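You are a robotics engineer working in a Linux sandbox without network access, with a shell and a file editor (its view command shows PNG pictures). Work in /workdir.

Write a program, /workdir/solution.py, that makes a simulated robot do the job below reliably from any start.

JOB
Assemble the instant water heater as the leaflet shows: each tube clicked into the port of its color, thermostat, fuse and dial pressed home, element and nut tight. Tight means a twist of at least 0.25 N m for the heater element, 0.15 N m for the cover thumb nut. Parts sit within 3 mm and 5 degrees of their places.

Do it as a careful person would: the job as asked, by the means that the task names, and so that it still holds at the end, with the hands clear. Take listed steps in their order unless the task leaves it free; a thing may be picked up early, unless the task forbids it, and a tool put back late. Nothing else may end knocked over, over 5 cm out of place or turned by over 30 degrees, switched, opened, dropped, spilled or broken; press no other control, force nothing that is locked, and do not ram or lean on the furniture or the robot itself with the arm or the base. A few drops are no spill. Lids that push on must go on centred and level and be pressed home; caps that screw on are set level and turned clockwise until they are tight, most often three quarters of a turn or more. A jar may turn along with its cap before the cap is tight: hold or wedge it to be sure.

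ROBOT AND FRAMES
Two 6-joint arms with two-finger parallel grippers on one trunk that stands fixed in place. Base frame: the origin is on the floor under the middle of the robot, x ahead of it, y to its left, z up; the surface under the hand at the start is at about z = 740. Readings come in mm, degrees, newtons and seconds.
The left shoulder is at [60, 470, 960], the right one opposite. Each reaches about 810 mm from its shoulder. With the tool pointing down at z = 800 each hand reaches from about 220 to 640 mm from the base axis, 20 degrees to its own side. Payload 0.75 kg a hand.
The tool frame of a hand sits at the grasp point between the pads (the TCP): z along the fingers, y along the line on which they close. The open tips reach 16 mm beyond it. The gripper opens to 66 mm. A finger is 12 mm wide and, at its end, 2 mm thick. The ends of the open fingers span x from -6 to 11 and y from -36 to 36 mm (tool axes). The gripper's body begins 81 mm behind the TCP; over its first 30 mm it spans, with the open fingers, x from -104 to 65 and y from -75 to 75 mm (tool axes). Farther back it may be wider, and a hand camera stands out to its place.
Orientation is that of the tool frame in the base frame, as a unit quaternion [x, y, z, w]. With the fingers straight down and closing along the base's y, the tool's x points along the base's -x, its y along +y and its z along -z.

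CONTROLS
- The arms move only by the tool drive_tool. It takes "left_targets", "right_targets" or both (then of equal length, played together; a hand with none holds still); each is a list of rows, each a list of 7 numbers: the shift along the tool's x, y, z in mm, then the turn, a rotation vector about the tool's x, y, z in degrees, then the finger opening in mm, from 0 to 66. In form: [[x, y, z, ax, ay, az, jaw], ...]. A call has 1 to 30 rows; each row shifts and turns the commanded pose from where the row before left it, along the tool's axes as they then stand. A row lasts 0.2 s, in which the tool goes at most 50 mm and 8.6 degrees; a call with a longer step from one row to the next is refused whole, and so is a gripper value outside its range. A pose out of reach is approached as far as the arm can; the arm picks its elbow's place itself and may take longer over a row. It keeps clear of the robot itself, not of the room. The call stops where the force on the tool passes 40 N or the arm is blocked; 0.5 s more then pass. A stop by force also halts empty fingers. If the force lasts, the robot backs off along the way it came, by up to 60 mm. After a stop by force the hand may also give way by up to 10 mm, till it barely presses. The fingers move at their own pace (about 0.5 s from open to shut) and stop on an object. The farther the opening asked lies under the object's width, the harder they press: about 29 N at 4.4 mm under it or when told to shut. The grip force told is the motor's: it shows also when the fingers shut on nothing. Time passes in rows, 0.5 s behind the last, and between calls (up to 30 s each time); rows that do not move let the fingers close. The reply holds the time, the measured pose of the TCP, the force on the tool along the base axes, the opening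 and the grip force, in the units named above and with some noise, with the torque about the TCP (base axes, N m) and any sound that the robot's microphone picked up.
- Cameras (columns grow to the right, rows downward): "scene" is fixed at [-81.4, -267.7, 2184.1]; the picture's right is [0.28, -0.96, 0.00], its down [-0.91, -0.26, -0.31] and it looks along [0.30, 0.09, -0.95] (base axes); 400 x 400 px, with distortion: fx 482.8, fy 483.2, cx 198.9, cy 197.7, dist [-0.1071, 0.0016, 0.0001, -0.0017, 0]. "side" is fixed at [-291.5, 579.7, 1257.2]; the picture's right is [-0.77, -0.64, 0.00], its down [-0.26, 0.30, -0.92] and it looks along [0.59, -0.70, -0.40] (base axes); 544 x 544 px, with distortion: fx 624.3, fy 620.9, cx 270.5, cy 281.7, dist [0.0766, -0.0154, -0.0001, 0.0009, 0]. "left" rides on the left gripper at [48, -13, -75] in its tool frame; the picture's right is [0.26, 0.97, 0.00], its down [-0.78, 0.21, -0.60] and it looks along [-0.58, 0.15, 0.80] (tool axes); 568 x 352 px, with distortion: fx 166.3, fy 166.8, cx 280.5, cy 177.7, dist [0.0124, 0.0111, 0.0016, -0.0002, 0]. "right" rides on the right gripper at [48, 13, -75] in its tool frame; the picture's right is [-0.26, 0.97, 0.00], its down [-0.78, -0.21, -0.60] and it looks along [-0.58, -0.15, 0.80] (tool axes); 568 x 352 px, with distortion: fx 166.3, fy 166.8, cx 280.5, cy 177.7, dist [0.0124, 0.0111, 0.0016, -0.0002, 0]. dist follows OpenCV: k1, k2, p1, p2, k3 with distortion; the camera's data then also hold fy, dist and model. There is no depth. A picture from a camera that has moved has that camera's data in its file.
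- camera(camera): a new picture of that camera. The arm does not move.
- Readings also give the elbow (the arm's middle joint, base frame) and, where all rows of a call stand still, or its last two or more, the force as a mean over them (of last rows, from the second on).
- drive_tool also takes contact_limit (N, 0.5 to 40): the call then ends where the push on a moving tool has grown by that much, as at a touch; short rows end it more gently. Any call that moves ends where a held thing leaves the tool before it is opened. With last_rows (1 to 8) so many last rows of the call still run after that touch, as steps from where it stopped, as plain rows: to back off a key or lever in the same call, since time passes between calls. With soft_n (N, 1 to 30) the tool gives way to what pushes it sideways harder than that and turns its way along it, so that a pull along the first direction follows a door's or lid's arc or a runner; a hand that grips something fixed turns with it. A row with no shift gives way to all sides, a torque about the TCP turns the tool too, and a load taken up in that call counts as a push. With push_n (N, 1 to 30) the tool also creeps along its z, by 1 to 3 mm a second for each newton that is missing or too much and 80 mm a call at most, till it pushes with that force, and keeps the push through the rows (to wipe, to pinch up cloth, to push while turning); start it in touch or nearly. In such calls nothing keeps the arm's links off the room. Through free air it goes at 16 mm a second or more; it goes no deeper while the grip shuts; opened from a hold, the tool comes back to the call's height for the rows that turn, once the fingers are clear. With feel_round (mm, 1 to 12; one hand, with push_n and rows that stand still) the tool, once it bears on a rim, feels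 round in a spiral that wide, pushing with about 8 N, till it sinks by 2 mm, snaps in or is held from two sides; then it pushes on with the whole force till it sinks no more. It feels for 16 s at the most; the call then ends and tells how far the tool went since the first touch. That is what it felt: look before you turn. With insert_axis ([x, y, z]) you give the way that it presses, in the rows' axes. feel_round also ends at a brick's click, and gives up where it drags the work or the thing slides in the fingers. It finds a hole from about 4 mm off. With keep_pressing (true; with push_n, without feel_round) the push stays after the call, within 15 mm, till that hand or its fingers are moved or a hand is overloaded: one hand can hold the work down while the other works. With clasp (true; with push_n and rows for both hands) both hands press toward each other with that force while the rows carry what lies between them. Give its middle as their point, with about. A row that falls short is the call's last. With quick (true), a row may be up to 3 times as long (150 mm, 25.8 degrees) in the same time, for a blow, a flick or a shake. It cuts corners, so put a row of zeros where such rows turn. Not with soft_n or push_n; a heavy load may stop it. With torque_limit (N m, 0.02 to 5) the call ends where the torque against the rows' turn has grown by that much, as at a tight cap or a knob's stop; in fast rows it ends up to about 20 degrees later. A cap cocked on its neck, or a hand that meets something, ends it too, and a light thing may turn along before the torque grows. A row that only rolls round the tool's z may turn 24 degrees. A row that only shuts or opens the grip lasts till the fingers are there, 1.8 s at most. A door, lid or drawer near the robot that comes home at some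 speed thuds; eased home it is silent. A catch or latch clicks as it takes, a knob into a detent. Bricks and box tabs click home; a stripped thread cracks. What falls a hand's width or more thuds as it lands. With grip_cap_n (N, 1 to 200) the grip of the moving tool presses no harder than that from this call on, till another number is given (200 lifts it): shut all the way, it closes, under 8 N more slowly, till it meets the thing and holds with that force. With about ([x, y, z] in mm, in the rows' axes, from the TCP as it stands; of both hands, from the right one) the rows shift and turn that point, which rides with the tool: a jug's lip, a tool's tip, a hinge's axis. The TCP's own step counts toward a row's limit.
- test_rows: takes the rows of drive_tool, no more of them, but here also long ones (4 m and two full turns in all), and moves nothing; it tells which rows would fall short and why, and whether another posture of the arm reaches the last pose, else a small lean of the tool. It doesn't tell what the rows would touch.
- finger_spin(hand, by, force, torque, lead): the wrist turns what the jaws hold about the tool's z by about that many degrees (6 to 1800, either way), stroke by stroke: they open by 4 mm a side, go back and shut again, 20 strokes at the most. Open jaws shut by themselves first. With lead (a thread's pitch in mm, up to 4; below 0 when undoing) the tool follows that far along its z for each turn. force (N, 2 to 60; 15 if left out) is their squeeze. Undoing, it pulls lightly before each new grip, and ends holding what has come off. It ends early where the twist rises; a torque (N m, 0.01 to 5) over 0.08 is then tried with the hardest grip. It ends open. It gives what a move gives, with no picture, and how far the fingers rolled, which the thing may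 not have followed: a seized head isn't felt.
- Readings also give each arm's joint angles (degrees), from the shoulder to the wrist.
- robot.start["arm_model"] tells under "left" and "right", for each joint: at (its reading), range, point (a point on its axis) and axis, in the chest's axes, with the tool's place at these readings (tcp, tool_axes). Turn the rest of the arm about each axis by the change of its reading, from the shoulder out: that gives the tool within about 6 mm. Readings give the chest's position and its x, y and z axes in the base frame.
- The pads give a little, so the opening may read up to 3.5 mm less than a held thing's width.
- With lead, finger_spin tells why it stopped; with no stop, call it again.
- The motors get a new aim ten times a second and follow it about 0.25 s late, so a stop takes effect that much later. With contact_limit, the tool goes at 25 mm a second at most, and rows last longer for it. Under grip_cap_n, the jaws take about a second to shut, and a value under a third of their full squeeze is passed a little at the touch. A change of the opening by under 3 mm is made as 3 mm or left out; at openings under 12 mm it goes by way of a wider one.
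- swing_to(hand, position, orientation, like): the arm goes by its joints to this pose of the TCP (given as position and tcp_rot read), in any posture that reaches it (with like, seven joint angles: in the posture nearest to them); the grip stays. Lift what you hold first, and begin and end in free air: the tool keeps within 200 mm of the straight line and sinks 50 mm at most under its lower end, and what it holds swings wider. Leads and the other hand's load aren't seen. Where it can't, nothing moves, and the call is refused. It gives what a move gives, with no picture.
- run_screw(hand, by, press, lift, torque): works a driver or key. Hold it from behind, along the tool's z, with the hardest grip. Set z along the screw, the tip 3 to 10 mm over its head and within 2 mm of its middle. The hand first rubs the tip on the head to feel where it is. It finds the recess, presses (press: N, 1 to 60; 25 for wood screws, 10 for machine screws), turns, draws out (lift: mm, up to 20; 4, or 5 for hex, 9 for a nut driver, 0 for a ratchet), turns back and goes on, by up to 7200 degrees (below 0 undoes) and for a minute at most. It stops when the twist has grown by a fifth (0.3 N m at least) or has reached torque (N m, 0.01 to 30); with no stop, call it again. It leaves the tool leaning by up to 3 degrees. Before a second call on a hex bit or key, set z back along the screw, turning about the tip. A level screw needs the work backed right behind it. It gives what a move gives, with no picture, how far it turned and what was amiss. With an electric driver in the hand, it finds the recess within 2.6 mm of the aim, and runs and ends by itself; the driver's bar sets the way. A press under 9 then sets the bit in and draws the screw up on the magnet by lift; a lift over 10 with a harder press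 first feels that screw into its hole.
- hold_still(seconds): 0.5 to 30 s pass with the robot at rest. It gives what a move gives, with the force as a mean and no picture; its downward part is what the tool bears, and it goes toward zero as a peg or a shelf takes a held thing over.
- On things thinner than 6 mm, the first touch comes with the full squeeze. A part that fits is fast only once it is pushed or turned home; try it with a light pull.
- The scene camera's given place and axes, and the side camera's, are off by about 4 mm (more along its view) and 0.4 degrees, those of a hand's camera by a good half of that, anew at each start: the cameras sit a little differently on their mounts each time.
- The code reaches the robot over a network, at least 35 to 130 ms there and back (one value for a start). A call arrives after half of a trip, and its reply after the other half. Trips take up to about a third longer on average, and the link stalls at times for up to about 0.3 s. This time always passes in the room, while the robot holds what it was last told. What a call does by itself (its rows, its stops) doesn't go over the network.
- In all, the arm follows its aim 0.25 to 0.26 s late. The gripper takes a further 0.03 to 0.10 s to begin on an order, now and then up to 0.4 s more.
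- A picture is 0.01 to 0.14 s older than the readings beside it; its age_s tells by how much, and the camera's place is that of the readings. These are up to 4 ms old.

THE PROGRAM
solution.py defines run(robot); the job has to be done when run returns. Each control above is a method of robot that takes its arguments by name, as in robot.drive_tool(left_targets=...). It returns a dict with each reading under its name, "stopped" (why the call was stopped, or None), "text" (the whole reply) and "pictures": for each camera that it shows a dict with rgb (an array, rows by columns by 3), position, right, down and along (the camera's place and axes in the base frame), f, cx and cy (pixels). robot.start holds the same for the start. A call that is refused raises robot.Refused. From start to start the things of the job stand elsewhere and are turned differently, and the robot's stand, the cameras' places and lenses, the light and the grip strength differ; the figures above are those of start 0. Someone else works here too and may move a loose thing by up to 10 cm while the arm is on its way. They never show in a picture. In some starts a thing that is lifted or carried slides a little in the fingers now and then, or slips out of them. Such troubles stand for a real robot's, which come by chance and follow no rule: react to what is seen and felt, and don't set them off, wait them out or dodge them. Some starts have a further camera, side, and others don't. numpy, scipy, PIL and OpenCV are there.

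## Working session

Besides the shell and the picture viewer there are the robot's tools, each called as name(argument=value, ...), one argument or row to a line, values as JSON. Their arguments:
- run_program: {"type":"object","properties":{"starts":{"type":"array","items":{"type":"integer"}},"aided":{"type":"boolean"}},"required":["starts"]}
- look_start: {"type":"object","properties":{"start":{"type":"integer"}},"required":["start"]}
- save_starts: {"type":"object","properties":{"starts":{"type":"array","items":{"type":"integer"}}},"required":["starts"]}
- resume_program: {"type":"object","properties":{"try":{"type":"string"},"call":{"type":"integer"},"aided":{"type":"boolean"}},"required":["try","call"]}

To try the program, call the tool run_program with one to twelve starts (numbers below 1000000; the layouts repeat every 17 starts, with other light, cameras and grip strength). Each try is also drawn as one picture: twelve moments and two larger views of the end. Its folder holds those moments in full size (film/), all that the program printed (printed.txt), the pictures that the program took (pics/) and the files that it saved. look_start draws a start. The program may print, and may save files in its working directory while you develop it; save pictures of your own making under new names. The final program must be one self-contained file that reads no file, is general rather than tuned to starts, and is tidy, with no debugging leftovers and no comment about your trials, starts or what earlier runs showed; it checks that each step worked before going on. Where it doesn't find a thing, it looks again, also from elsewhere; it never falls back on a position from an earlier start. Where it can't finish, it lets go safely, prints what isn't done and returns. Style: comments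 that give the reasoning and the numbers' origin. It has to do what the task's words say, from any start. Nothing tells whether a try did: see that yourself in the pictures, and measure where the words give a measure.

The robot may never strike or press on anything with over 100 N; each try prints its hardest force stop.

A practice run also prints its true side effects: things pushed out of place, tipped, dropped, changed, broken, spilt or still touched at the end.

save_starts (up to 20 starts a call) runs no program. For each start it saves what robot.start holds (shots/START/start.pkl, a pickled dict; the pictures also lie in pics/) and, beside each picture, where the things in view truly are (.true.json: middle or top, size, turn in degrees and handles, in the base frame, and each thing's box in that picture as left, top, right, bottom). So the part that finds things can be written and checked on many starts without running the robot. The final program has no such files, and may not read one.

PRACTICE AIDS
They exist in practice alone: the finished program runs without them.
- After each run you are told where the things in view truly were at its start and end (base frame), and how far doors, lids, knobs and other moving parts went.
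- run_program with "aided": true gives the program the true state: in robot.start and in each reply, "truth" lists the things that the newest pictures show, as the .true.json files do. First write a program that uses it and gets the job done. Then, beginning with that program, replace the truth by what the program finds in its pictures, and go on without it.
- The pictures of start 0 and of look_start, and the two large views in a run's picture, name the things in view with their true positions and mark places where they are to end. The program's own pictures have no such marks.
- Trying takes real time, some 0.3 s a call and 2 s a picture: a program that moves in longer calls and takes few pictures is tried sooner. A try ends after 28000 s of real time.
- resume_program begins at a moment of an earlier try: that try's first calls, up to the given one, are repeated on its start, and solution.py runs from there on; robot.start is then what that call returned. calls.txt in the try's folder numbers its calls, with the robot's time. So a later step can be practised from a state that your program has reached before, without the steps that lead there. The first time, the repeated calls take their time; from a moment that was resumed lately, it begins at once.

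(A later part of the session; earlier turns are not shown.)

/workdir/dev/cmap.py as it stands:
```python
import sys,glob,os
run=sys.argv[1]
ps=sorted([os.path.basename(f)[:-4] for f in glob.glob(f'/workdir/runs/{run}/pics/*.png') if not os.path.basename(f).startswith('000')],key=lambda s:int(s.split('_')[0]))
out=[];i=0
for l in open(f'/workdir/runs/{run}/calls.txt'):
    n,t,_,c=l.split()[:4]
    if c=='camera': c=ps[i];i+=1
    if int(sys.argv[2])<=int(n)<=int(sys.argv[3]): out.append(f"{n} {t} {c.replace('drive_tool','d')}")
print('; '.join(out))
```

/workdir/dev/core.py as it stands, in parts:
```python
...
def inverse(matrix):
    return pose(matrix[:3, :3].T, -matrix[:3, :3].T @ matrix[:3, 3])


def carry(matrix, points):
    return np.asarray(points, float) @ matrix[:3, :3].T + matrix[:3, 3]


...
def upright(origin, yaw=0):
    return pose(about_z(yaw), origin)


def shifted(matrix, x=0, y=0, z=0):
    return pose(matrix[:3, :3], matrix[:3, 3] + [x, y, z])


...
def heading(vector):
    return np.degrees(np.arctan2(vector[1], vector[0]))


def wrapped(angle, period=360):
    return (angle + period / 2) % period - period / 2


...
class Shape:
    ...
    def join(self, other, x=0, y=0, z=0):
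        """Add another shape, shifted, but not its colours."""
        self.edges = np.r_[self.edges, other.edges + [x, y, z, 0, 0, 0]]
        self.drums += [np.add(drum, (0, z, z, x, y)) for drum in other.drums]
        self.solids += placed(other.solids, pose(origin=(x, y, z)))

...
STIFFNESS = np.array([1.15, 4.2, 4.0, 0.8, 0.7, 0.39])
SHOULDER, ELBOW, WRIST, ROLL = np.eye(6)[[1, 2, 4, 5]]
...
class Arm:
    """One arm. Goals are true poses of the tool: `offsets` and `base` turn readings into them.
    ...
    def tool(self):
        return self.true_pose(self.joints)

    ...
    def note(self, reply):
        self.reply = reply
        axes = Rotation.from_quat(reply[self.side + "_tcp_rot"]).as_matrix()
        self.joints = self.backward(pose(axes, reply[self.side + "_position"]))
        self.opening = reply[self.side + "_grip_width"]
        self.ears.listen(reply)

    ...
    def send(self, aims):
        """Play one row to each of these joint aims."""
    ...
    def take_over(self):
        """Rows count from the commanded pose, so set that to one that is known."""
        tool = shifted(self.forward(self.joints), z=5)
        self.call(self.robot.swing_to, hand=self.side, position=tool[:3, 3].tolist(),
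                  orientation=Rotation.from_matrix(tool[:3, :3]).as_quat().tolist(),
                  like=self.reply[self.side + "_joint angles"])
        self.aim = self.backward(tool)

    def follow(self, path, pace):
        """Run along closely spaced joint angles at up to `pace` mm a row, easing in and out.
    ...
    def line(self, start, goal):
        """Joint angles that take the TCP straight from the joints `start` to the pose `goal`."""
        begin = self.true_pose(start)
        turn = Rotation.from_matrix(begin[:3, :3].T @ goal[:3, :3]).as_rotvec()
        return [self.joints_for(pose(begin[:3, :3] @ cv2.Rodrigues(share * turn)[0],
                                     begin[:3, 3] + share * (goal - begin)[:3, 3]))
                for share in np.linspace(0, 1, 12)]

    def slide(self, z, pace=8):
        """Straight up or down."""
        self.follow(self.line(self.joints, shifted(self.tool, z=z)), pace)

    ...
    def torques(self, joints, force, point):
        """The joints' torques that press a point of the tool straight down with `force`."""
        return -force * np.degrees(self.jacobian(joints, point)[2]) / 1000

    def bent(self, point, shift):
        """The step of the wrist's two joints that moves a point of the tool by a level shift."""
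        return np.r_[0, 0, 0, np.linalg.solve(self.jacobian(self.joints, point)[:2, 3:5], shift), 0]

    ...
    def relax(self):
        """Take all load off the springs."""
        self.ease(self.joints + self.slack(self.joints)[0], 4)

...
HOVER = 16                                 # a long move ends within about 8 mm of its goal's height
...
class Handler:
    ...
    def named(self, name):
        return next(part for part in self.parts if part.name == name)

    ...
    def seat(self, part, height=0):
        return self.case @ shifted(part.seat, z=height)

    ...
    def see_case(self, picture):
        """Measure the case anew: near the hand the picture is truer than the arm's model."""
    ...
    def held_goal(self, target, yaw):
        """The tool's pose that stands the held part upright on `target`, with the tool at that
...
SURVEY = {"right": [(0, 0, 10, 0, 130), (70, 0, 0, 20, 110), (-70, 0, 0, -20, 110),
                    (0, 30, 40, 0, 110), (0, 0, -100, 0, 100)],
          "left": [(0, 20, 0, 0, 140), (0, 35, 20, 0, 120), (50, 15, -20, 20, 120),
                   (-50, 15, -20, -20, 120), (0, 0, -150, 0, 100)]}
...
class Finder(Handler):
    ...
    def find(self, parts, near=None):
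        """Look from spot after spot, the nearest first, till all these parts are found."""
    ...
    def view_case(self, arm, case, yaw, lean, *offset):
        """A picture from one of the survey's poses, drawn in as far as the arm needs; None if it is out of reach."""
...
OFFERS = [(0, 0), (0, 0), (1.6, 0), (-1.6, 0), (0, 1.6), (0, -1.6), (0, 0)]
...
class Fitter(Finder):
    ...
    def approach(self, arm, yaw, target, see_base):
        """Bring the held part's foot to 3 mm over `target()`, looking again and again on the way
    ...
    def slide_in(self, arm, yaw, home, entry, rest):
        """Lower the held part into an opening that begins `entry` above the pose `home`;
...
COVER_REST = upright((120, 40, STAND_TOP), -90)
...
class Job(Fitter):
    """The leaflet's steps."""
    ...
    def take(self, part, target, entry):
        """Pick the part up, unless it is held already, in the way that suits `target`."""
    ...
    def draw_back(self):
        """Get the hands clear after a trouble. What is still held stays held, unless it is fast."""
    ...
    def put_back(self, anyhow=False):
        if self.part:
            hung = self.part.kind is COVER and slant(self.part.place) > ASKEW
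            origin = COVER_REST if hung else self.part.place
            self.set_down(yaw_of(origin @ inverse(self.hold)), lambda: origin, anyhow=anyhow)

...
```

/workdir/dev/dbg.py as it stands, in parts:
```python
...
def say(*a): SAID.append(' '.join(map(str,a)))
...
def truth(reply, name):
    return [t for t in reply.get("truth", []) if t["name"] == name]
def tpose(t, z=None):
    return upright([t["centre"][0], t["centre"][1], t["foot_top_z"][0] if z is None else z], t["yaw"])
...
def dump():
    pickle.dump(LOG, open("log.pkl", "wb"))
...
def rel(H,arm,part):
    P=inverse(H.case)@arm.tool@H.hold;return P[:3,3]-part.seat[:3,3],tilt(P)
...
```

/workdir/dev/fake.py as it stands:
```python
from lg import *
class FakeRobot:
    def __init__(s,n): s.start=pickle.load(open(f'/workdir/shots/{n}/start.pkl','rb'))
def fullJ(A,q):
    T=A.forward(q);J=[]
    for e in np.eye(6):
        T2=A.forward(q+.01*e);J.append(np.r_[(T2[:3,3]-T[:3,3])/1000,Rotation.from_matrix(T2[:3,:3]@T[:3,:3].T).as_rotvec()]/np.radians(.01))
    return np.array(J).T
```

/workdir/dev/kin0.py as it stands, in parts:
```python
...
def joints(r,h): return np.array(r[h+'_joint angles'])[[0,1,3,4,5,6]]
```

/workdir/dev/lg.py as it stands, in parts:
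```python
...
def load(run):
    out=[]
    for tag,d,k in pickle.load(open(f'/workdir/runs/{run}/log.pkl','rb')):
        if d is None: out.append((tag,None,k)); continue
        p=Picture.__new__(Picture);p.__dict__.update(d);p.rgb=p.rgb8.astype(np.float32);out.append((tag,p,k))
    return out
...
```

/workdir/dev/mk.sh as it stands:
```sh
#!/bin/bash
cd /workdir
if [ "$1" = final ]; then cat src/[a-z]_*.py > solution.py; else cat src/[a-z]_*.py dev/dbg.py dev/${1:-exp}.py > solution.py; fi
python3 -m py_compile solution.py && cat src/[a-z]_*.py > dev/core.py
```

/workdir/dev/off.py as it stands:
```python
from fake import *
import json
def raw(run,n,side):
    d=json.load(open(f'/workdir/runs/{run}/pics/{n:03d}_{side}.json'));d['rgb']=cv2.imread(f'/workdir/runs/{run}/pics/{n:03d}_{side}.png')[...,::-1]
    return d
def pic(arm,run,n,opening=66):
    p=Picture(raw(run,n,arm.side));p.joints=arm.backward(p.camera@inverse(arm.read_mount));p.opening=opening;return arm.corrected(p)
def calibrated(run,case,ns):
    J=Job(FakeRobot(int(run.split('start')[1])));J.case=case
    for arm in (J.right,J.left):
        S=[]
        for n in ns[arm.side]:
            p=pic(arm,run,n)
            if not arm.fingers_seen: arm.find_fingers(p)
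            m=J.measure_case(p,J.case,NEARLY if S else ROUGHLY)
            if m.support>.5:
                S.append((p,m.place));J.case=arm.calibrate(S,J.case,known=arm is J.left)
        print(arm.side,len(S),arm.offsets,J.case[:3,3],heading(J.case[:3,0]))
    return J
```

```bash
cd /workdir/dev; cat > chk.py <<'E'
import numpy as np
# case(x,y,yaw); gasket; element; thermostat(x,y,z,yaw); fuse; cover(x,y,z,yaw); nut; dial; blue; white; red; collets
D={49:[(462,-131,158),(512,-130,883),(513,-130,861),(416,-106,902,158),(430,-71,887),(469,-112,903,156),(464,-110,934),(416,-106,922),(495,-196,929),(444,-175,929),(393,-155,929),(495,-196,892),(444,-175,892),(393,-155,892)],
57:[(441,-136,115),(479,-170,883),(479,-170,861),(424,-86,902,-64),(458,-71,887),(460,-127,903,117),(457,-122,934),(424,-86,922),(420,-206,929),(397,-156,929),(374,-106,929),(420,-206,892),(398,-156,892),(375,-106,892)],
61:[(412,-124,-115),(413,-73,883),(414,-73,861),(385,-169,902,-114),(351,-153,887),(394,-115,903,-115),(391,-121,934),(385,-169,922),(479,-94,929),(455,-144,929),(432,-194,929),(479,-94,892),(455,-145,892),(432,-194,892)],
62:[(438,-140,93),(460,-186,883),(460,-185,861),(441,-87,902,-87),(478,-85,887),(459,-138,903,92),(458,-133,934),(441,-87,922),(393,-197,929),(390,-142,929),(387,-87,929),(393,-197,892),(390,-142,892),(387,-87,892)],
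63:[(368,-120,-115),(370,-68,883),(370,-69,861),(342,-165,902,-114),(307,-148,887),(351,-111,903,-115),(348,-117,934),(342,-165,922),(435,-90,929),(412,-140,929),(388,-190,929),(435,-90,892),(412,-140,892),(388,-190,892)],
64:[(357,-79,-97),(342,-29,883),(342,-30,861),None,(308,-126,887),(337,-77,903,-97),(336,-83,934),(346,-130,922),(411,-30,929),(404,-84,929),(398,-139,929),(411,-30,892),(404,-85,892),(398,-139,892)],
65:[(421,-113,-105),(413,-63,883),(413,-63,861),(403,-162,902,-104),(366,-153,887),(401,-108,903,-105),(400,-114,934),(403,-162,922),(481,-72,929),(467,-126,929),(453,-179,929),(481,-72,892),(467,-125,892),(453,-179,892)],
66:[(462,-130,158),(513,-129,883),(513,-129,861),(416,-106,902,158),(430,-71,887),(470,-112,903,156),(464,-110,934),(416,-106,922),(495,-195,929),(444,-175,929),(393,-154,929),(495,-195,892),(445,-175,892),(393,-154,892)],
67:[(374,-87,-78),(344,-45,883),(345,-45,861),(379,-139,902,-78),(342,-147,887),(353,-91,903,-76),(355,-97,934),(379,-139,922),(410,-24,929),(421,-77,929),(432,-131,929),(410,-24,892),(421,-78,892),(432,-131,892)],
68:[(369,-95,16),(329,-127,883),(329,-127,861),(420,-86,902,-164),(430,-122,887),(374,-114,903,15),(380,-113,934),(420,-86,922),(303,-63,929),(356,-49,929),(409,-34,929),(303,-64,892),(356,-49,892),(409,-34,892)]}
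N=[(-47,-20,883),(-47,-20,861),(52,-5,902),(52,-43,887),(0,-20,903),(6,-20,934),(52,-5,922),(-55,48,929),(0,48,929),(55,48,929),(-55,48,892),(0,48,892),(55,48,892)]
for k,v in D.items():
    x,y,a=v[0];c,s=np.cos(np.radians(a)),np.sin(np.radians(a));e=[]
    for p,n in zip(v[1:],N):
        if p is None: continue
        d=(p[0]-x,p[1]-y);e.append(np.linalg.norm([c*d[0]+s*d[1]-n[0],-s*d[0]+c*d[1]-n[1],p[2]-n[2]]))
    print(k,'worst mm',round(max(e),1),'cover deg',v[5][3]-a,'thermostat deg',v[3] and (v[3][3]-a+90)%180-90)
E
python3 chk.py; cd ..; cmp solution.py runs/043_start68/solution.py && echo same; ls runs/043_start49/film | head -20; python3 - <<'E'
import cv2,numpy as np,glob,os
ims=[]
for n in (49,57,61,62,63,64,65,66,67,68):
    fs=sorted(glob.glob(f'/workdir/runs/043_start{n}/film/*'))
    f=[x for x in fs if 'end' in x and 'scene' in x] or fs[-1:]
    im=cv2.imread(f'/workdir/runs/043_start{n}/film.png')
    t=cv2.resize(im[400:600,1020:1220],(400,400),interpolation=cv2.INTER_CUBIC);cv2.putText(t,str(n),(4,18),0,.7,(0,255,255),2);ims.append(t)
cv2.imwrite('/workdir/v/a.png',np.vstack([np.hstack(ims[:5]),np.hstack(ims[5:])]))
E
```

```text
49 worst mm 1.1 cover deg -2 thermostat deg 0
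57 worst mm 1.0 cover deg 2 thermostat deg 1
61 worst mm 0.9 cover deg 0 thermostat deg 1
62 worst mm 1.4 cover deg -1 thermostat deg 0
63 worst mm 1.3 cover deg 0 thermostat deg 1
64 worst mm 1.3 cover deg 0 thermostat deg None
65 worst mm 1.0 cover deg 0 thermostat deg 1
66 worst mm 1.1 cover deg -2 thermostat deg 0
67 worst mm 1.4 cover deg 2 thermostat deg 0
68 worst mm 1.0 cover deg -1 thermostat deg 0
same
00_0s.png
01_55s.png
02_115s.png
03_191s.png
04_298s.png
05_459s.png
06_701s.png
07_870s.png
08_1071s.png
09_1320s.png
10_1629s.png
11_1906s.png
```

View /workdir/v/a.png

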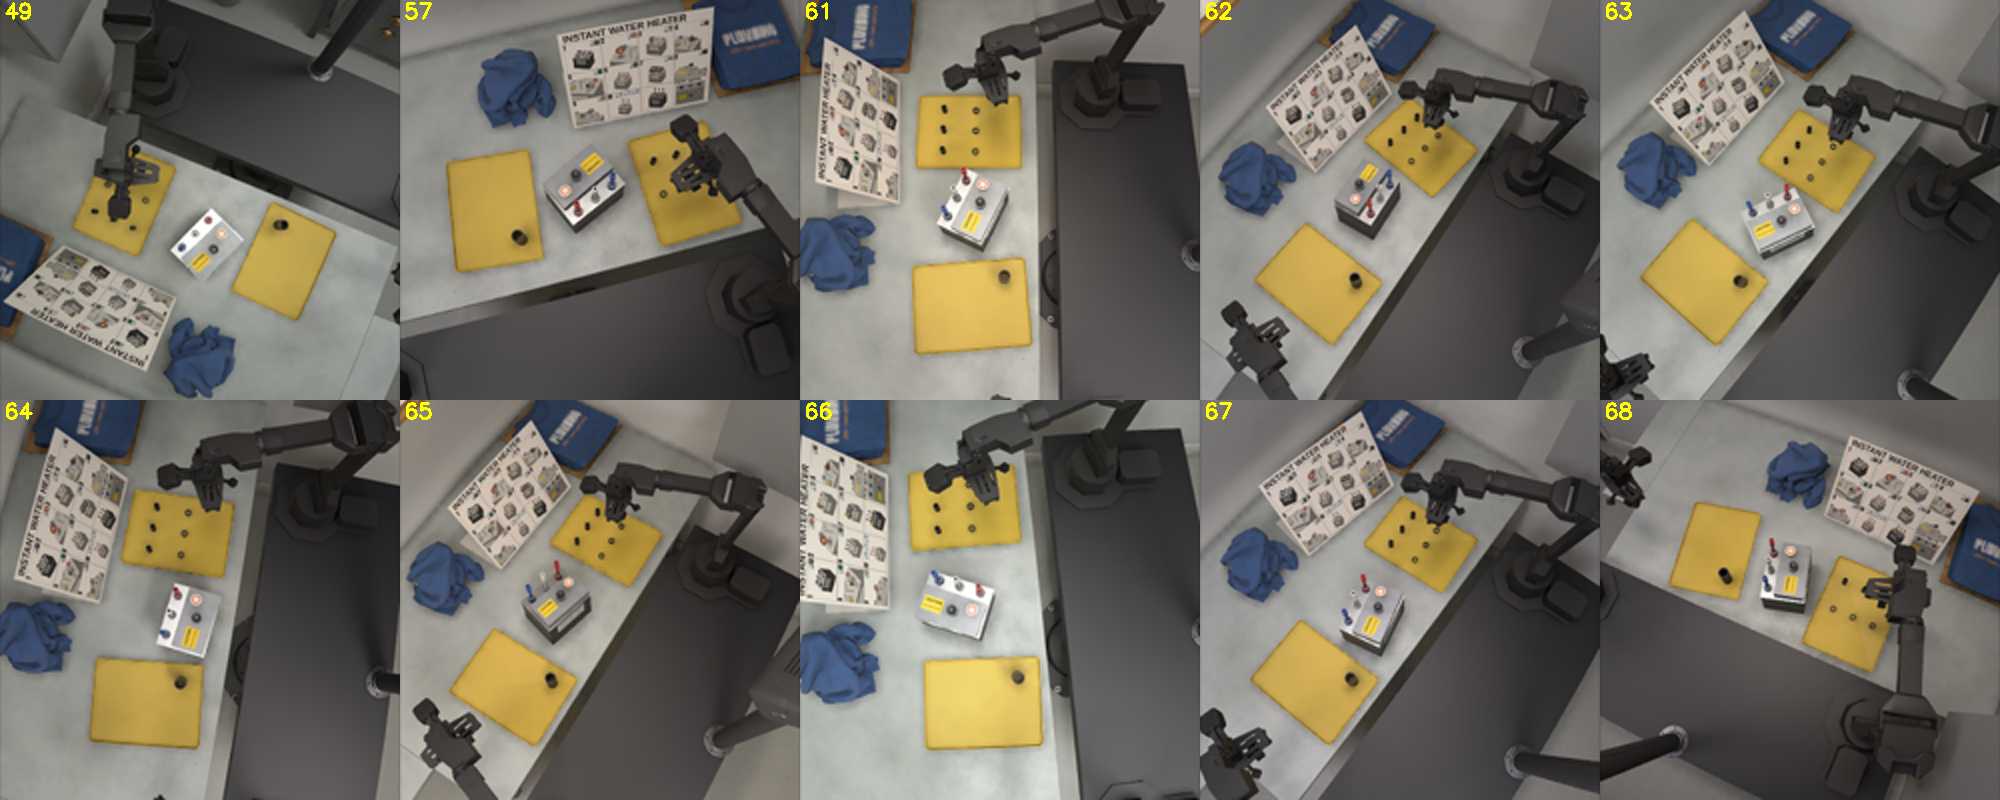

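```bash
cd /workdir; python3 - <<'E'
import cv2,numpy as np
a=[cv2.imread(f'/workdir/runs/043_start{n}/film.png')[:600] for n in (62,64)]
cv2.imwrite('/workdir/v/b.png',np.vstack(a))
E
python3 dev/cmap.py 043_start62 50 100; echo; python3 dev/cmap.py 043_start64 120 215 | sed 's/[0-9]* [0-9.]* d; //g'; echo;  python3 dev/cmap.py 043_start63 330 720 | sed 's/[0-9]* [0-9.]* d; //g'; grep -n -i -E "start [0-9]|trial|earlier run|debug|TODO|open\(" solution.py
```

```text
50 142.9 d; 51 143.0 068_right; 52 150.1 d; 53 151.4 d; 54 151.5 072_right; 55 153.9 d; 56 154.0 074_right; 57 157.6 d; 58 161.8 d; 59 162.0 078_left; 60 166.3 d; 61 171.2 d; 62 171.3 082_right; 63 174.2 d; 64 174.3 084_right; 65 176.9 d; 66 177.0 086_right; 67 180.0 d; 68 180.1 088_right; 69 186.1 d; 70 186.2 091_right; 71 192.8 d; 72 192.9 093_right; 73 195.9 d; 74 196.1 096_right; 75 201.7 d; 76 205.9 d; 77 206.0 099_left; 78 212.5 d; 79 215.3 d; 80 215.4 103_left; 81 218.1 d; 82 221.5 d; 83 222.7 d; 84 223.9 d; 85 225.2 d; 86 226.6 d; 87 227.8 d; 88 227.9 112_left; 89 229.5 d; 90 230.7 d; 91 231.9 d; 92 233.8 d; 93 236.3 d; 94 237.1 swing_to; 95 239.8 d; 96 241.6 d; 97 245.9 d; 98 250.9 d; 99 251.1 125_right; 100 254.0 d

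121 250.7 147_left; 129 260.9 156_left; 140 278.4 168_left; 144 283.8 swing_to; 145 283.9 174_left; 148 289.6 177_left; 151 300.0 181_right; 153 304.5 183_right; 156 312.4 186_right; 157 313.4 swing_to; 161 322.7 192_right; 168 333.2 200_right; 177 343.8 209_right; 181 348.8 213_right; 187 359.5 220_right; 191 365.4 swing_to; 192 365.6 225_right; 193 365.7 226_right; 198 379.8 232_left; 201 384.7 235_left; 207 397.2 242_left; 209 399.3 244_left; 211 401.7 246_left; 214 404.3 249_left; 215 405.8 d

331 612.0 373_right; 334 616.7 376_right; 374 677.9 swing_to; 379 692.5 423_left; 388 708.3 433_left; 397 724.5 442_left; 399 727.8 444_left; 402 731.6 447_left; 412 747.0 swing_to; 417 762.3 463_right; 426 777.8 473_right; 433 789.3 480_right; 435 791.8 482_right; 438 794.6 485_right; 444 804.4 491_right; 446 805.7 493_right; 455 819.5 503_right; 458 822.4 506_right; 464 832.2 512_right; 467 834.5 515_right; 474 846.5 522_right; 476 848.3 524_right; 482 858.4 530_right; 483 858.6 531_right; 489 868.8 538_right; 490 869.1 539_right; 501 890.2 550_right; 503 892.8 552_right; 507 897.5 556_right; 517 912.4 swing_to; 518 913.2 swing_to; 523 921.5 573_right; 530 933.8 580_right; 541 951.7 591_right; 543 954.2 593_right; 546 957.1 596_right; 553 969.1 604_right; 556 971.4 607_right; 564 985.0 615_right; 567 987.8 618_right; 573 997.9 624_right; 576 1000.7 627_right; 584 1014.0 636_right; 585 1014.2 637_right; 593 1027.5 645_right; 594 1027.8 646_right; 603 1042.6 655_right; 604 1042.9 656_right; 615 1063.9 667_right; 617 1066.5 670_right; 620 1069.3 673_right; 629 1082.4 swing_to; 630 1083.2 swing_to; 635 1091.7 688_right; 643 1106.0 696_right; 653 1122.0 706_right; 655 1124.5 709_right; 658 1127.6 712_right; 664 1137.7 718_right; 667 1139.9 721_right; 675 1153.5 729_right; 677 1155.0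 731_right; 684 1166.6 738_right; 687 1169.5 741_right; 693 1179.5 747_right; 695 1180.8 749_right; 702 1192.9 757_right; 704 1194.2 759_right; 711 1206.2 766_right; 712 1206.5 767_right; 720 1221.7 d
473:        def misses(trial):
474:            moved = before @ from_twist(trial) @ after
```

View /workdir/v/b.png

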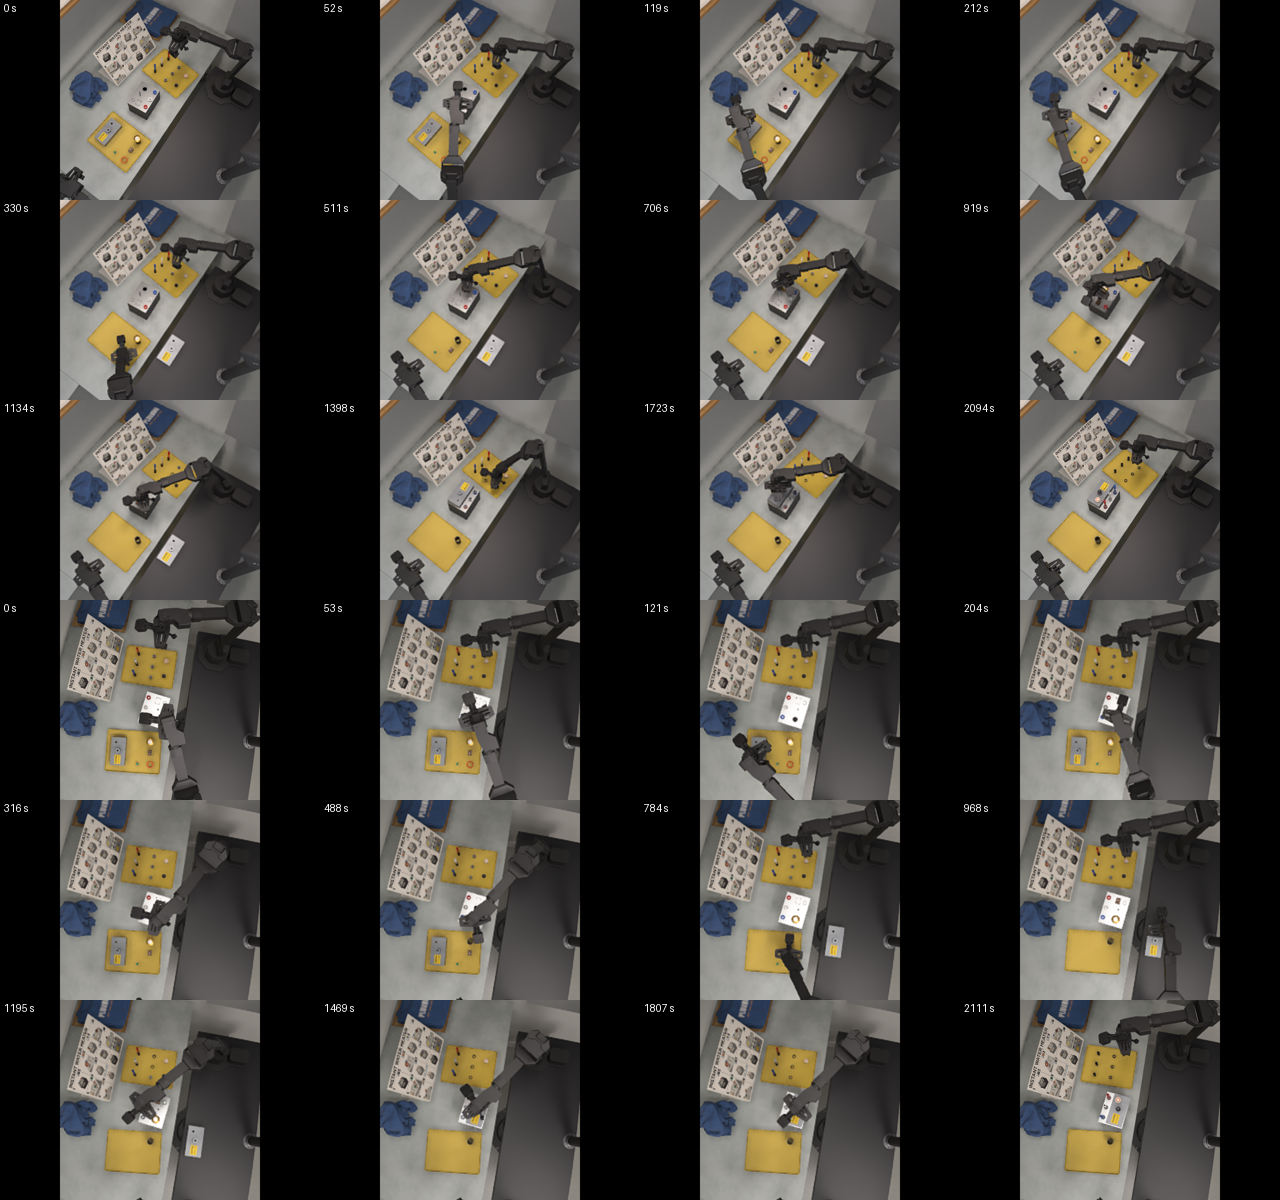

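```bash
cd /workdir; python3 - <<'E'
import cv2,numpy as np
ims=[]
for n in (473,485,491,503,512,522,530,538,550,556,596,604,615,636,655,712,718,729,747,766):
    im=cv2.imread(f'/workdir/runs/043_start63/pics/{n:03d}_right.png')[60:220,205:365];im=cv2.resize(im,None,fx=2,fy=2,interpolation=cv2.INTER_CUBIC)
    cv2.putText(im,str(n),(3,16),0,.6,(0,255,255),2);ims.append(im)
cv2.imwrite('/workdir/v/a.png',np.vstack([np.hstack(ims[i:i+5]) for i in range(0,20,5)]))
E
```

```text
(no output)
```

View /workdir/v/a.png

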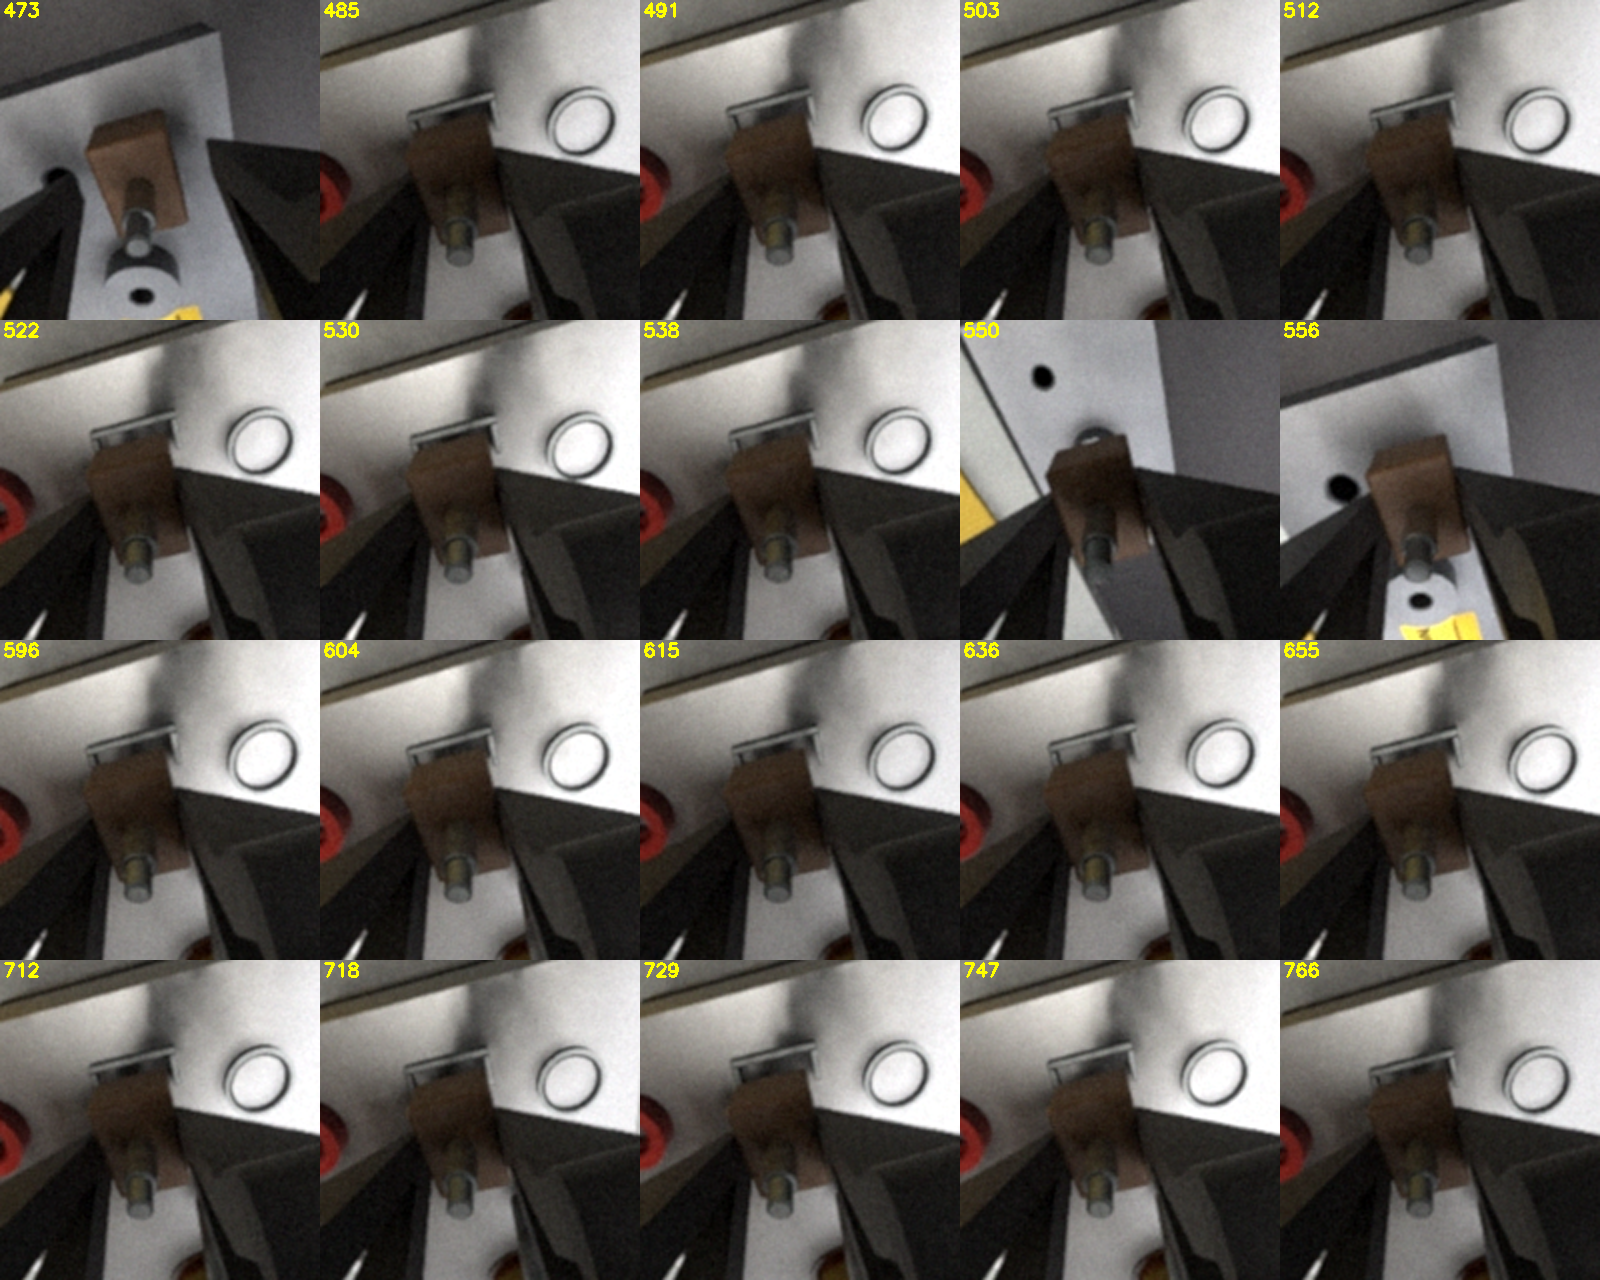

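```bash
cd /workdir/dev; cat > t31.py <<'E'
from fake import *
import glob,os
for f in sorted(glob.glob('/workdir/runs/03[1-4]_start*/log.pkl')):
    run=f.split('/')[-2];L=pickle.load(open(f,'rb'));out=[]
    for tag,p,k in L:
        if tag=='trial' and k['name']=='thermostat': out.append(('+' if k['ok'] else '-')+'%.1f'%k['b'][2])
    if len(out)>1: print(run[:3],run[9:],' '.join(out))
    else: print(out[0] if out else '',end=' ')
    del L
E
python3 t31.py
```

```text
031 22 -4.6 +0.9
031 23 +-0.0 +0.2 -4.0 -4.0 +0.8 +0.4
031 24 -6.5 +0.9
031 26 -4.5 +1.6
031 27 -4.6 -5.3 -5.0 -4.5 -4.8 -3.9 -5.5 +1.1
+0.5 +1.2 031 35 -4.1 +0.6
+1.8 +1.3 031 38 -4.8 -4.9 -4.8 +1.3
+0.0 033 35 -4.6 -5.1 -5.2 -4.9 -4.7 -4.7 -5.0 -5.3 -5.5 -5.2 -4.9 -4.0 -4.1 -3.6 -5.1 -4.8 -5.2 +1.6
033 40 -5.1 -8.2 -4.9 -5.0 -4.9 -4.3 -4.8 +0.3
+0.8 +0.6 033 43 -5.2 -4.4 -4.8 -4.6 -4.7 +1.2
+1.0 +1.6 +0.9 033 52 -5.5 +0.8
 +1.2 +0.8 034 46 -4.4 -4.4 -4.4 -4.3 -4.6 -3.8 -4.6 -4.7 +0.9
+1.2 034 55 -2.6 +1.5
```

```bash
cd /workdir/dev; for n in 63 61 67; do python3 cmap.py 043_start$n 1 34 | sed 's/[0-9]* [0-9.]* d; //g; s/[0-9]* [0-9.]* //g'; done; for n in 61 67; do python3 cmap.py 043_start$n 300 520 | sed 's/[0-9]* [0-9.]* d; //g; s/ [0-9]*\.[0-9] / /g'; echo; done
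```

```text
swing_to;1.6 swing_to;11.8 007_scene;17.0 010_right;20.8 012_right;27.6 015_right;36.6 019_right;42.0 022_right;45.2 024_right;54.6 029_left;59.0 031_left;63.5 034_left;70.1 037_left;74.3 039_left;82.0 043_right;89.2 d
swing_to;1.6 swing_to;6.4 006_scene;11.9 009_right;15.5 011_right;22.1 014_right;31.1 018_right;36.5 021_right;39.7 023_right;49.1 028_left;53.6 030_left;57.9 033_left;64.5 036_left;69.0 038_left;76.5 042_right;83.6 045_right
swing_to;1.8 swing_to;8.7 007_scene;14.9 010_right;18.6 012_right;25.4 015_right;34.3 019_right;39.8 022_right;43.0 024_right;52.5 029_left;56.9 031_left;61.2 034_left;67.8 037_left;72.2 039_left;81.0 044_right
305 swing_to; 306 348_right; 311 353_right; 313 355_right; 351 swing_to; 356 401_left; 364 409_left; 371 416_left; 373 418_left; 377 423_left; 389 swing_to; 394 440_right; 401 448_right; 408 455_right; 410 457_right; 414 461_right; 420 468_right; 424 472_right; 434 482_right; 437 485_right; 443 491_right; 445 493_right; 451 500_right; 453 502_right; 461 510_right; 465 514_right; 473 522_right; 474 523_right; 483 533_right; 485 535_right; 487 537_right; 497 swing_to; 498 swing_to; 503 553_right; 512 563_right; 520 d

303 345_left; 305 347_left; 309 351_left; 324 swing_to; 328 371_left; 336 379_left; 345 389_left; 347 391_left; 351 395_left; 361 swing_to; 366 411_right; 374 419_right; 381 426_right; 383 428_right; 386 431_right; 394 440_right; 396 442_right; 404 450_right; 406 452_right; 412 458_right; 415 462_right; 425 472_right; 427 474_right; 434 481_right; 435 482_right; 444 492_right; 445 493_right; 457 505_right; 459 507_right; 462 510_right; 473 swing_to; 474 swing_to; 479 528_right; 485 534_right; 494 543_right; 496 545_right; 500 550_right; 509 559_right; 511 561_right; 519 569_right; 520 d
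```

save_starts(
  starts=[61,63,67],
)

```text
shots/61: start.pkl, pics/000_scene.true.json, pics/000_right.true.json, pics/000_left.true.json, pics/000_side.true.json
shots/63: start.pkl, pics/000_scene.true.json, pics/000_right.true.json, pics/000_left.true.json, pics/000_side.true.json
shots/67: start.pkl, pics/000_scene.true.json, pics/000_right.true.json, pics/000_left.true.json, pics/000_side.true.json
```

```bash
cd /workdir/dev; cat > mk3.py <<'E'
from off import *
for n,case,r,l in ((63,(369,-122,-114),[12,15,19,22,24],[29,31,34,37,39]),(61,(413,-127,-114),[11,14,18,21,23],[28,30,33,36,38]),(67,(375,-88,-79),[12,15,19,22,24],[29,31,34,37,39])):
    J=calibrated(f'043_start{n}',upright((*case[:2],880),case[2]),dict(right=r,left=l))
    cfg=dict(start=n,case=J.case)
    for a in (J.left,J.right): cfg[a.side]=(a.offsets,a.base,a.mount)
    pickle.dump(cfg,open(f'res{n}.pkl','wb'))
E
python3 mk3.py; cat > th.py <<'E'

class Proxy:
    def __init__(s,r,start): s.r,s.start=r,start
    def __getattr__(s,n): return getattr(s.r,n)
VAR=dict(radius=2.8,turns=2,roll=0,force=4)
def circle(self, point, radius, turns=2):
    radius,turns=VAR['radius'],VAR['turns']
    middle = self.aim + ELBOW * self.torques(self.joints, VAR['force'], point) / STIFFNESS
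    shares = np.linspace(0, 1, 7 * turns + 3)[1:]
    env=np.minimum(1, 6 * np.minimum(shares, 1 - shares))
    spots = radius * env * np.exp(2j * np.pi * (turns + 0.3) * shares)
    rolls=VAR['roll']*env*np.sin(np.arange(len(shares))*2*np.pi/4.3)
    self.send([middle + self.bent(point, [spot.real, spot.imag])+ROLL*r for spot,r in zip(spots,rolls)] + [self.aim])
Arm.circle=circle
def main(robot):
    t=robot.start['t'];n=min(((63,762),(61,T61),(67,T67)),key=lambda e:abs(e[1]-t))[0]
    cfg=pickle.load(open(f'/workdir/dev/res{n}.pkl','rb'))
    job=Job(Proxy(robot,pickle.load(open(f"/workdir/shots/{n}/start.pkl",'rb'))))
    for arm in(job.left,job.right):
        arm.offsets,arm.base,arm.mount=cfg[arm.side];arm.fingers_seen=True;arm.note(robot.start);arm.aim=arm.joints.copy()
    job.case=cfg['case'];job.left.parked=True
    for name in('gasket','element'): p=job.named(name);p.place,p.fitted=job.seat(p),True
    job.named('cover').place=COVER_REST;part=job.named('thermostat');arm=job.right
    arm.take_over();arm.slide(40);job.find([part],np.array([106,-8,868.]))
    job.see_case(job.view_case(arm,job.case,*SURVEY['right'][0]))
    for rep in range(REPS):
        for name,v in VARS.items():
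            VAR.update(v);out=[]
            try:
                job.take(part,job.seat(part),part.entry+HOVER);yaw=job.carrying.yaw
                for offer in OFFERS[:TRY]:
                    job.approach(arm,yaw,lambda:shifted(job.seat(part,part.entry),*offer),job.see_case)
                    a=rel(job,arm,part);ye=wrapped(heading((arm.tool@job.hold)[:3,0])-heading(job.case[:3,0]),180)
                    ok=job.slide_in(arm,yaw,job.seat(part),part.entry,part.rest)
                    b=rel(job,arm,part)[0];out.append(('+' if ok else '-')+'(%.1f %.1f)y%.1f'%(b[0],b[1],ye))
                    if not out[1:]:
                        r=robot.camera(camera='right');T=truth(r,'thermostat');C=truth(r,'instant heater case')
                        if T and C: out[-1]+=' T%s y%d'%((carry(inverse(tpose(C[0],880)),T[0]['centre'])-(52,-5,22)).round(1).tolist(),wrapped(T[0]['yaw']-C[0]['yaw'],180))
                    arm.relax();arm.follow(arm.line(arm.joints,job.held_goal(job.seat(part,14),yaw)),8)
                    if ok: break
                job.put_back()
            except Trouble as e:
                out.append(str(e)[:60]);job.draw_back();job.put_back()
            say(name,job.carrying.lean,' '.join(out))
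T61,T67=0,0
REPS,TRY=3,3
VARS={'base':dict(radius=2.8,turns=2,roll=0),'wide':dict(radius=4.5,turns=2,roll=0),'roll':dict(radius=2.8,turns=2,roll=2.5),'both':dict(radius=4.2,turns=3,roll=2.5)}
E
grep -E "^(393|365|416) " ../runs/043_start6[137]/calls.txt; cd ..; dev/mk.sh th
```

```text
right 5 [-0.   -0.42 -0.09  2.62 -0.32  0.09] [ 364.85 -116.16  880.  ] -113.5965738889547
left 5 [ 1.59 -0.09  0.08 -3.45  0.19  0.79] [ 364.85 -116.16  880.  ] -113.59891920921761
right 5 [-0.    0.04 -0.14 -0.94 -0.01  0.83] [ 415.56 -128.53  880.  ] -114.48433470395375
left 5 [-1.05  0.03 -0.23  2.59 -2.23  2.09] [ 415.56 -128.53  880.  ] -114.48518640987982
right 5 [-0.   -0.11 -0.32  0.6  -0.26 -1.18] [376.16 -86.47 880.  ] -78.66798235622765
left 5 [-1.6   0.48 -0.27  5.17 -1.76  1.14] [376.16 -86.47 880.  ] -78.66913029089245
../runs/043_start61/calls.txt:365 656.8 s drive_tool
../runs/043_start61/calls.txt:393 710.0 s drive_tool
../runs/043_start61/calls.txt:416 745.1 s drive_tool
../runs/043_start63/calls.txt:365 665.3 s drive_tool
../runs/043_start63/calls.txt:393 715.2 s drive_tool
../runs/043_start63/calls.txt:416 762.2 s drive_tool
../runs/043_start67/calls.txt:365 679.0 s drive_tool
../runs/043_start67/calls.txt:393 724.1 s drive_tool
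../runs/043_start67/calls.txt:416 754.9 s drive_tool
```

resume_program(
  try="043_start63",
  call=416,
  aided=true,
)

```text
start 63: the program ran to its end; ended at 1875 s after 727 calls; force stops 0; side effects: inst cover is still touched; picture: runs/045_start63/film.png
truly, at the start (base frame, mm): instant heater case middle [369.0, -122.0, 839.0], turned -114.0 degrees; heater gasket middle [345.0, 223.0, 748.0], turned -89.0 degrees; port collet middle [401.0, -320.0, 751.0], turned -86.0 degrees; port collet middle [406.0, -390.0, 751.0], turned -86.0 degrees; port collet middle [411.0, -460.0, 751.0], turned -86.0 degrees; wiring cover middle [535.0, 155.0, 768.0], turned -89.0 degrees; heater element middle [351.0, 83.0, 790.0], turned -89.0 degrees; thermostat middle [350.0, 153.0, 766.0], turned -89.0 degrees; thermal fuse middle [420.0, 224.0, 752.0], turned -89.0 degrees; cover thumb nut middle [323.0, -346.0, 750.0], turned -86.0 degrees; thermostat dial middle [330.0, -445.0, 751.0], turned -86.0 degrees; blue inlet tube middle [501.0, -313.0, 794.0], turned -86.0 degrees; white vent tube middle [506.0, -383.0, 794.0], turned -86.0 degrees; red outlet tube middle [511.0, -452.0, 794.0], turned -86.0 degrees; heater tray middle [450.0, 154.0, 778.0], turned -89.0 degrees; tube tray middle [426.0, -388.0, 757.0], turned -86.0 degrees
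truly, at the end (base frame, mm): instant heater case middle [368.0, -120.0, 839.0], turned -115.0 degrees; heater gasket middle [370.0, -68.0, 883.0], turned -167.0 degrees; port collet middle [401.0, -320.0, 751.0], turned -86.0 degrees; port collet middle [406.0, -390.0, 751.0], turned -86.0 degrees; port collet middle [411.0, -460.0, 751.0], turned -86.0 degrees; wiring cover middle [125.0, 45.0, 857.0], turned -90.0 degrees; heater element middle [370.0, -69.0, 861.0], turned -111.0 degrees; thermostat middle [112.0, -7.0, 890.0], turned -84.0 degrees; thermal fuse middle [419.0, 222.0, 752.0], turned -89.0 degrees; cover thumb nut middle [323.0, -346.0, 750.0], turned -86.0 degrees; thermostat dial middle [330.0, -445.0, 751.0], turned -86.0 degrees; blue inlet tube middle [501.0, -313.0, 794.0], turned -86.0 degrees; white vent tube middle [506.0, -383.0, 794.0], turned -86.0 degrees; red outlet tube middle [511.0, -452.0, 794.0], turned -86.0 degrees; heater tray middle [450.0, 153.0, 778.0], turned -89.0 degrees
```

```bash
cd /workdir; cat runs/044_start63/say.txt; dev/mk.sh final
```

```text
cat: runs/044_start63/say.txt: No such file or directory
```

```bash
cd /workdir; cat runs/045_start63/say.txt
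```

```text
base 0 -(-2.2 -0.7)y0.1 T[-2.0, -0.4, 4.0] y1 +(-0.3 -0.1)y-0.3
wide 0 +(0.4 -0.8)y-0.3 T[0.2, -0.5, 1.0] y1
roll 0 -(-0.9 0.5)y0.1 T[-1.6, 0.9, 5.0] y1 +(-0.4 -0.3)y0.1
both 0 -(-1.7 0.8)y0.0 T[-1.6, 0.9, 5.0] y1 -(-1.3 1.0)y-0.0 -(-2.0 1.8)y0.0
base 0 -(-1.8 1.5)y0.1 T[-2.0, 1.8, 5.0] y0 +(0.6 0.2)y-0.1
wide 0 -(-1.9 1.0)y0.1 T[-2.0, 1.8, 5.0] y1 +(-0.2 -0.3)y-0.6
roll 0 -(-1.0 1.7)y-0.5 T[-1.1, 2.3, 5.0] y0 -(-0.6 1.5)y0.0 -(-2.1 2.2)y-0.0
both 0 +(0.1 -0.4)y0.1 T[-0.2, 0.5, 1.0] y1
base 0 -(-1.0 -0.2)y0.5 T[-1.1, 0.0, 5.0] y1 +(1.0 -0.7)y-0.1
wide 0 +(0.1 -0.4)y0.0 T[0.2, -0.5, 1.0] y1
roll 0 +(0.1 -0.6)y-0.6 T[-0.2, 0.5, 1.0] y0
both 0 -(-2.0 0.9)y-0.3 T[-2.9, 1.4, 5.0] y1 -(-2.1 -0.4)y-0.2 -(-1.5 1.8)y0.0
```

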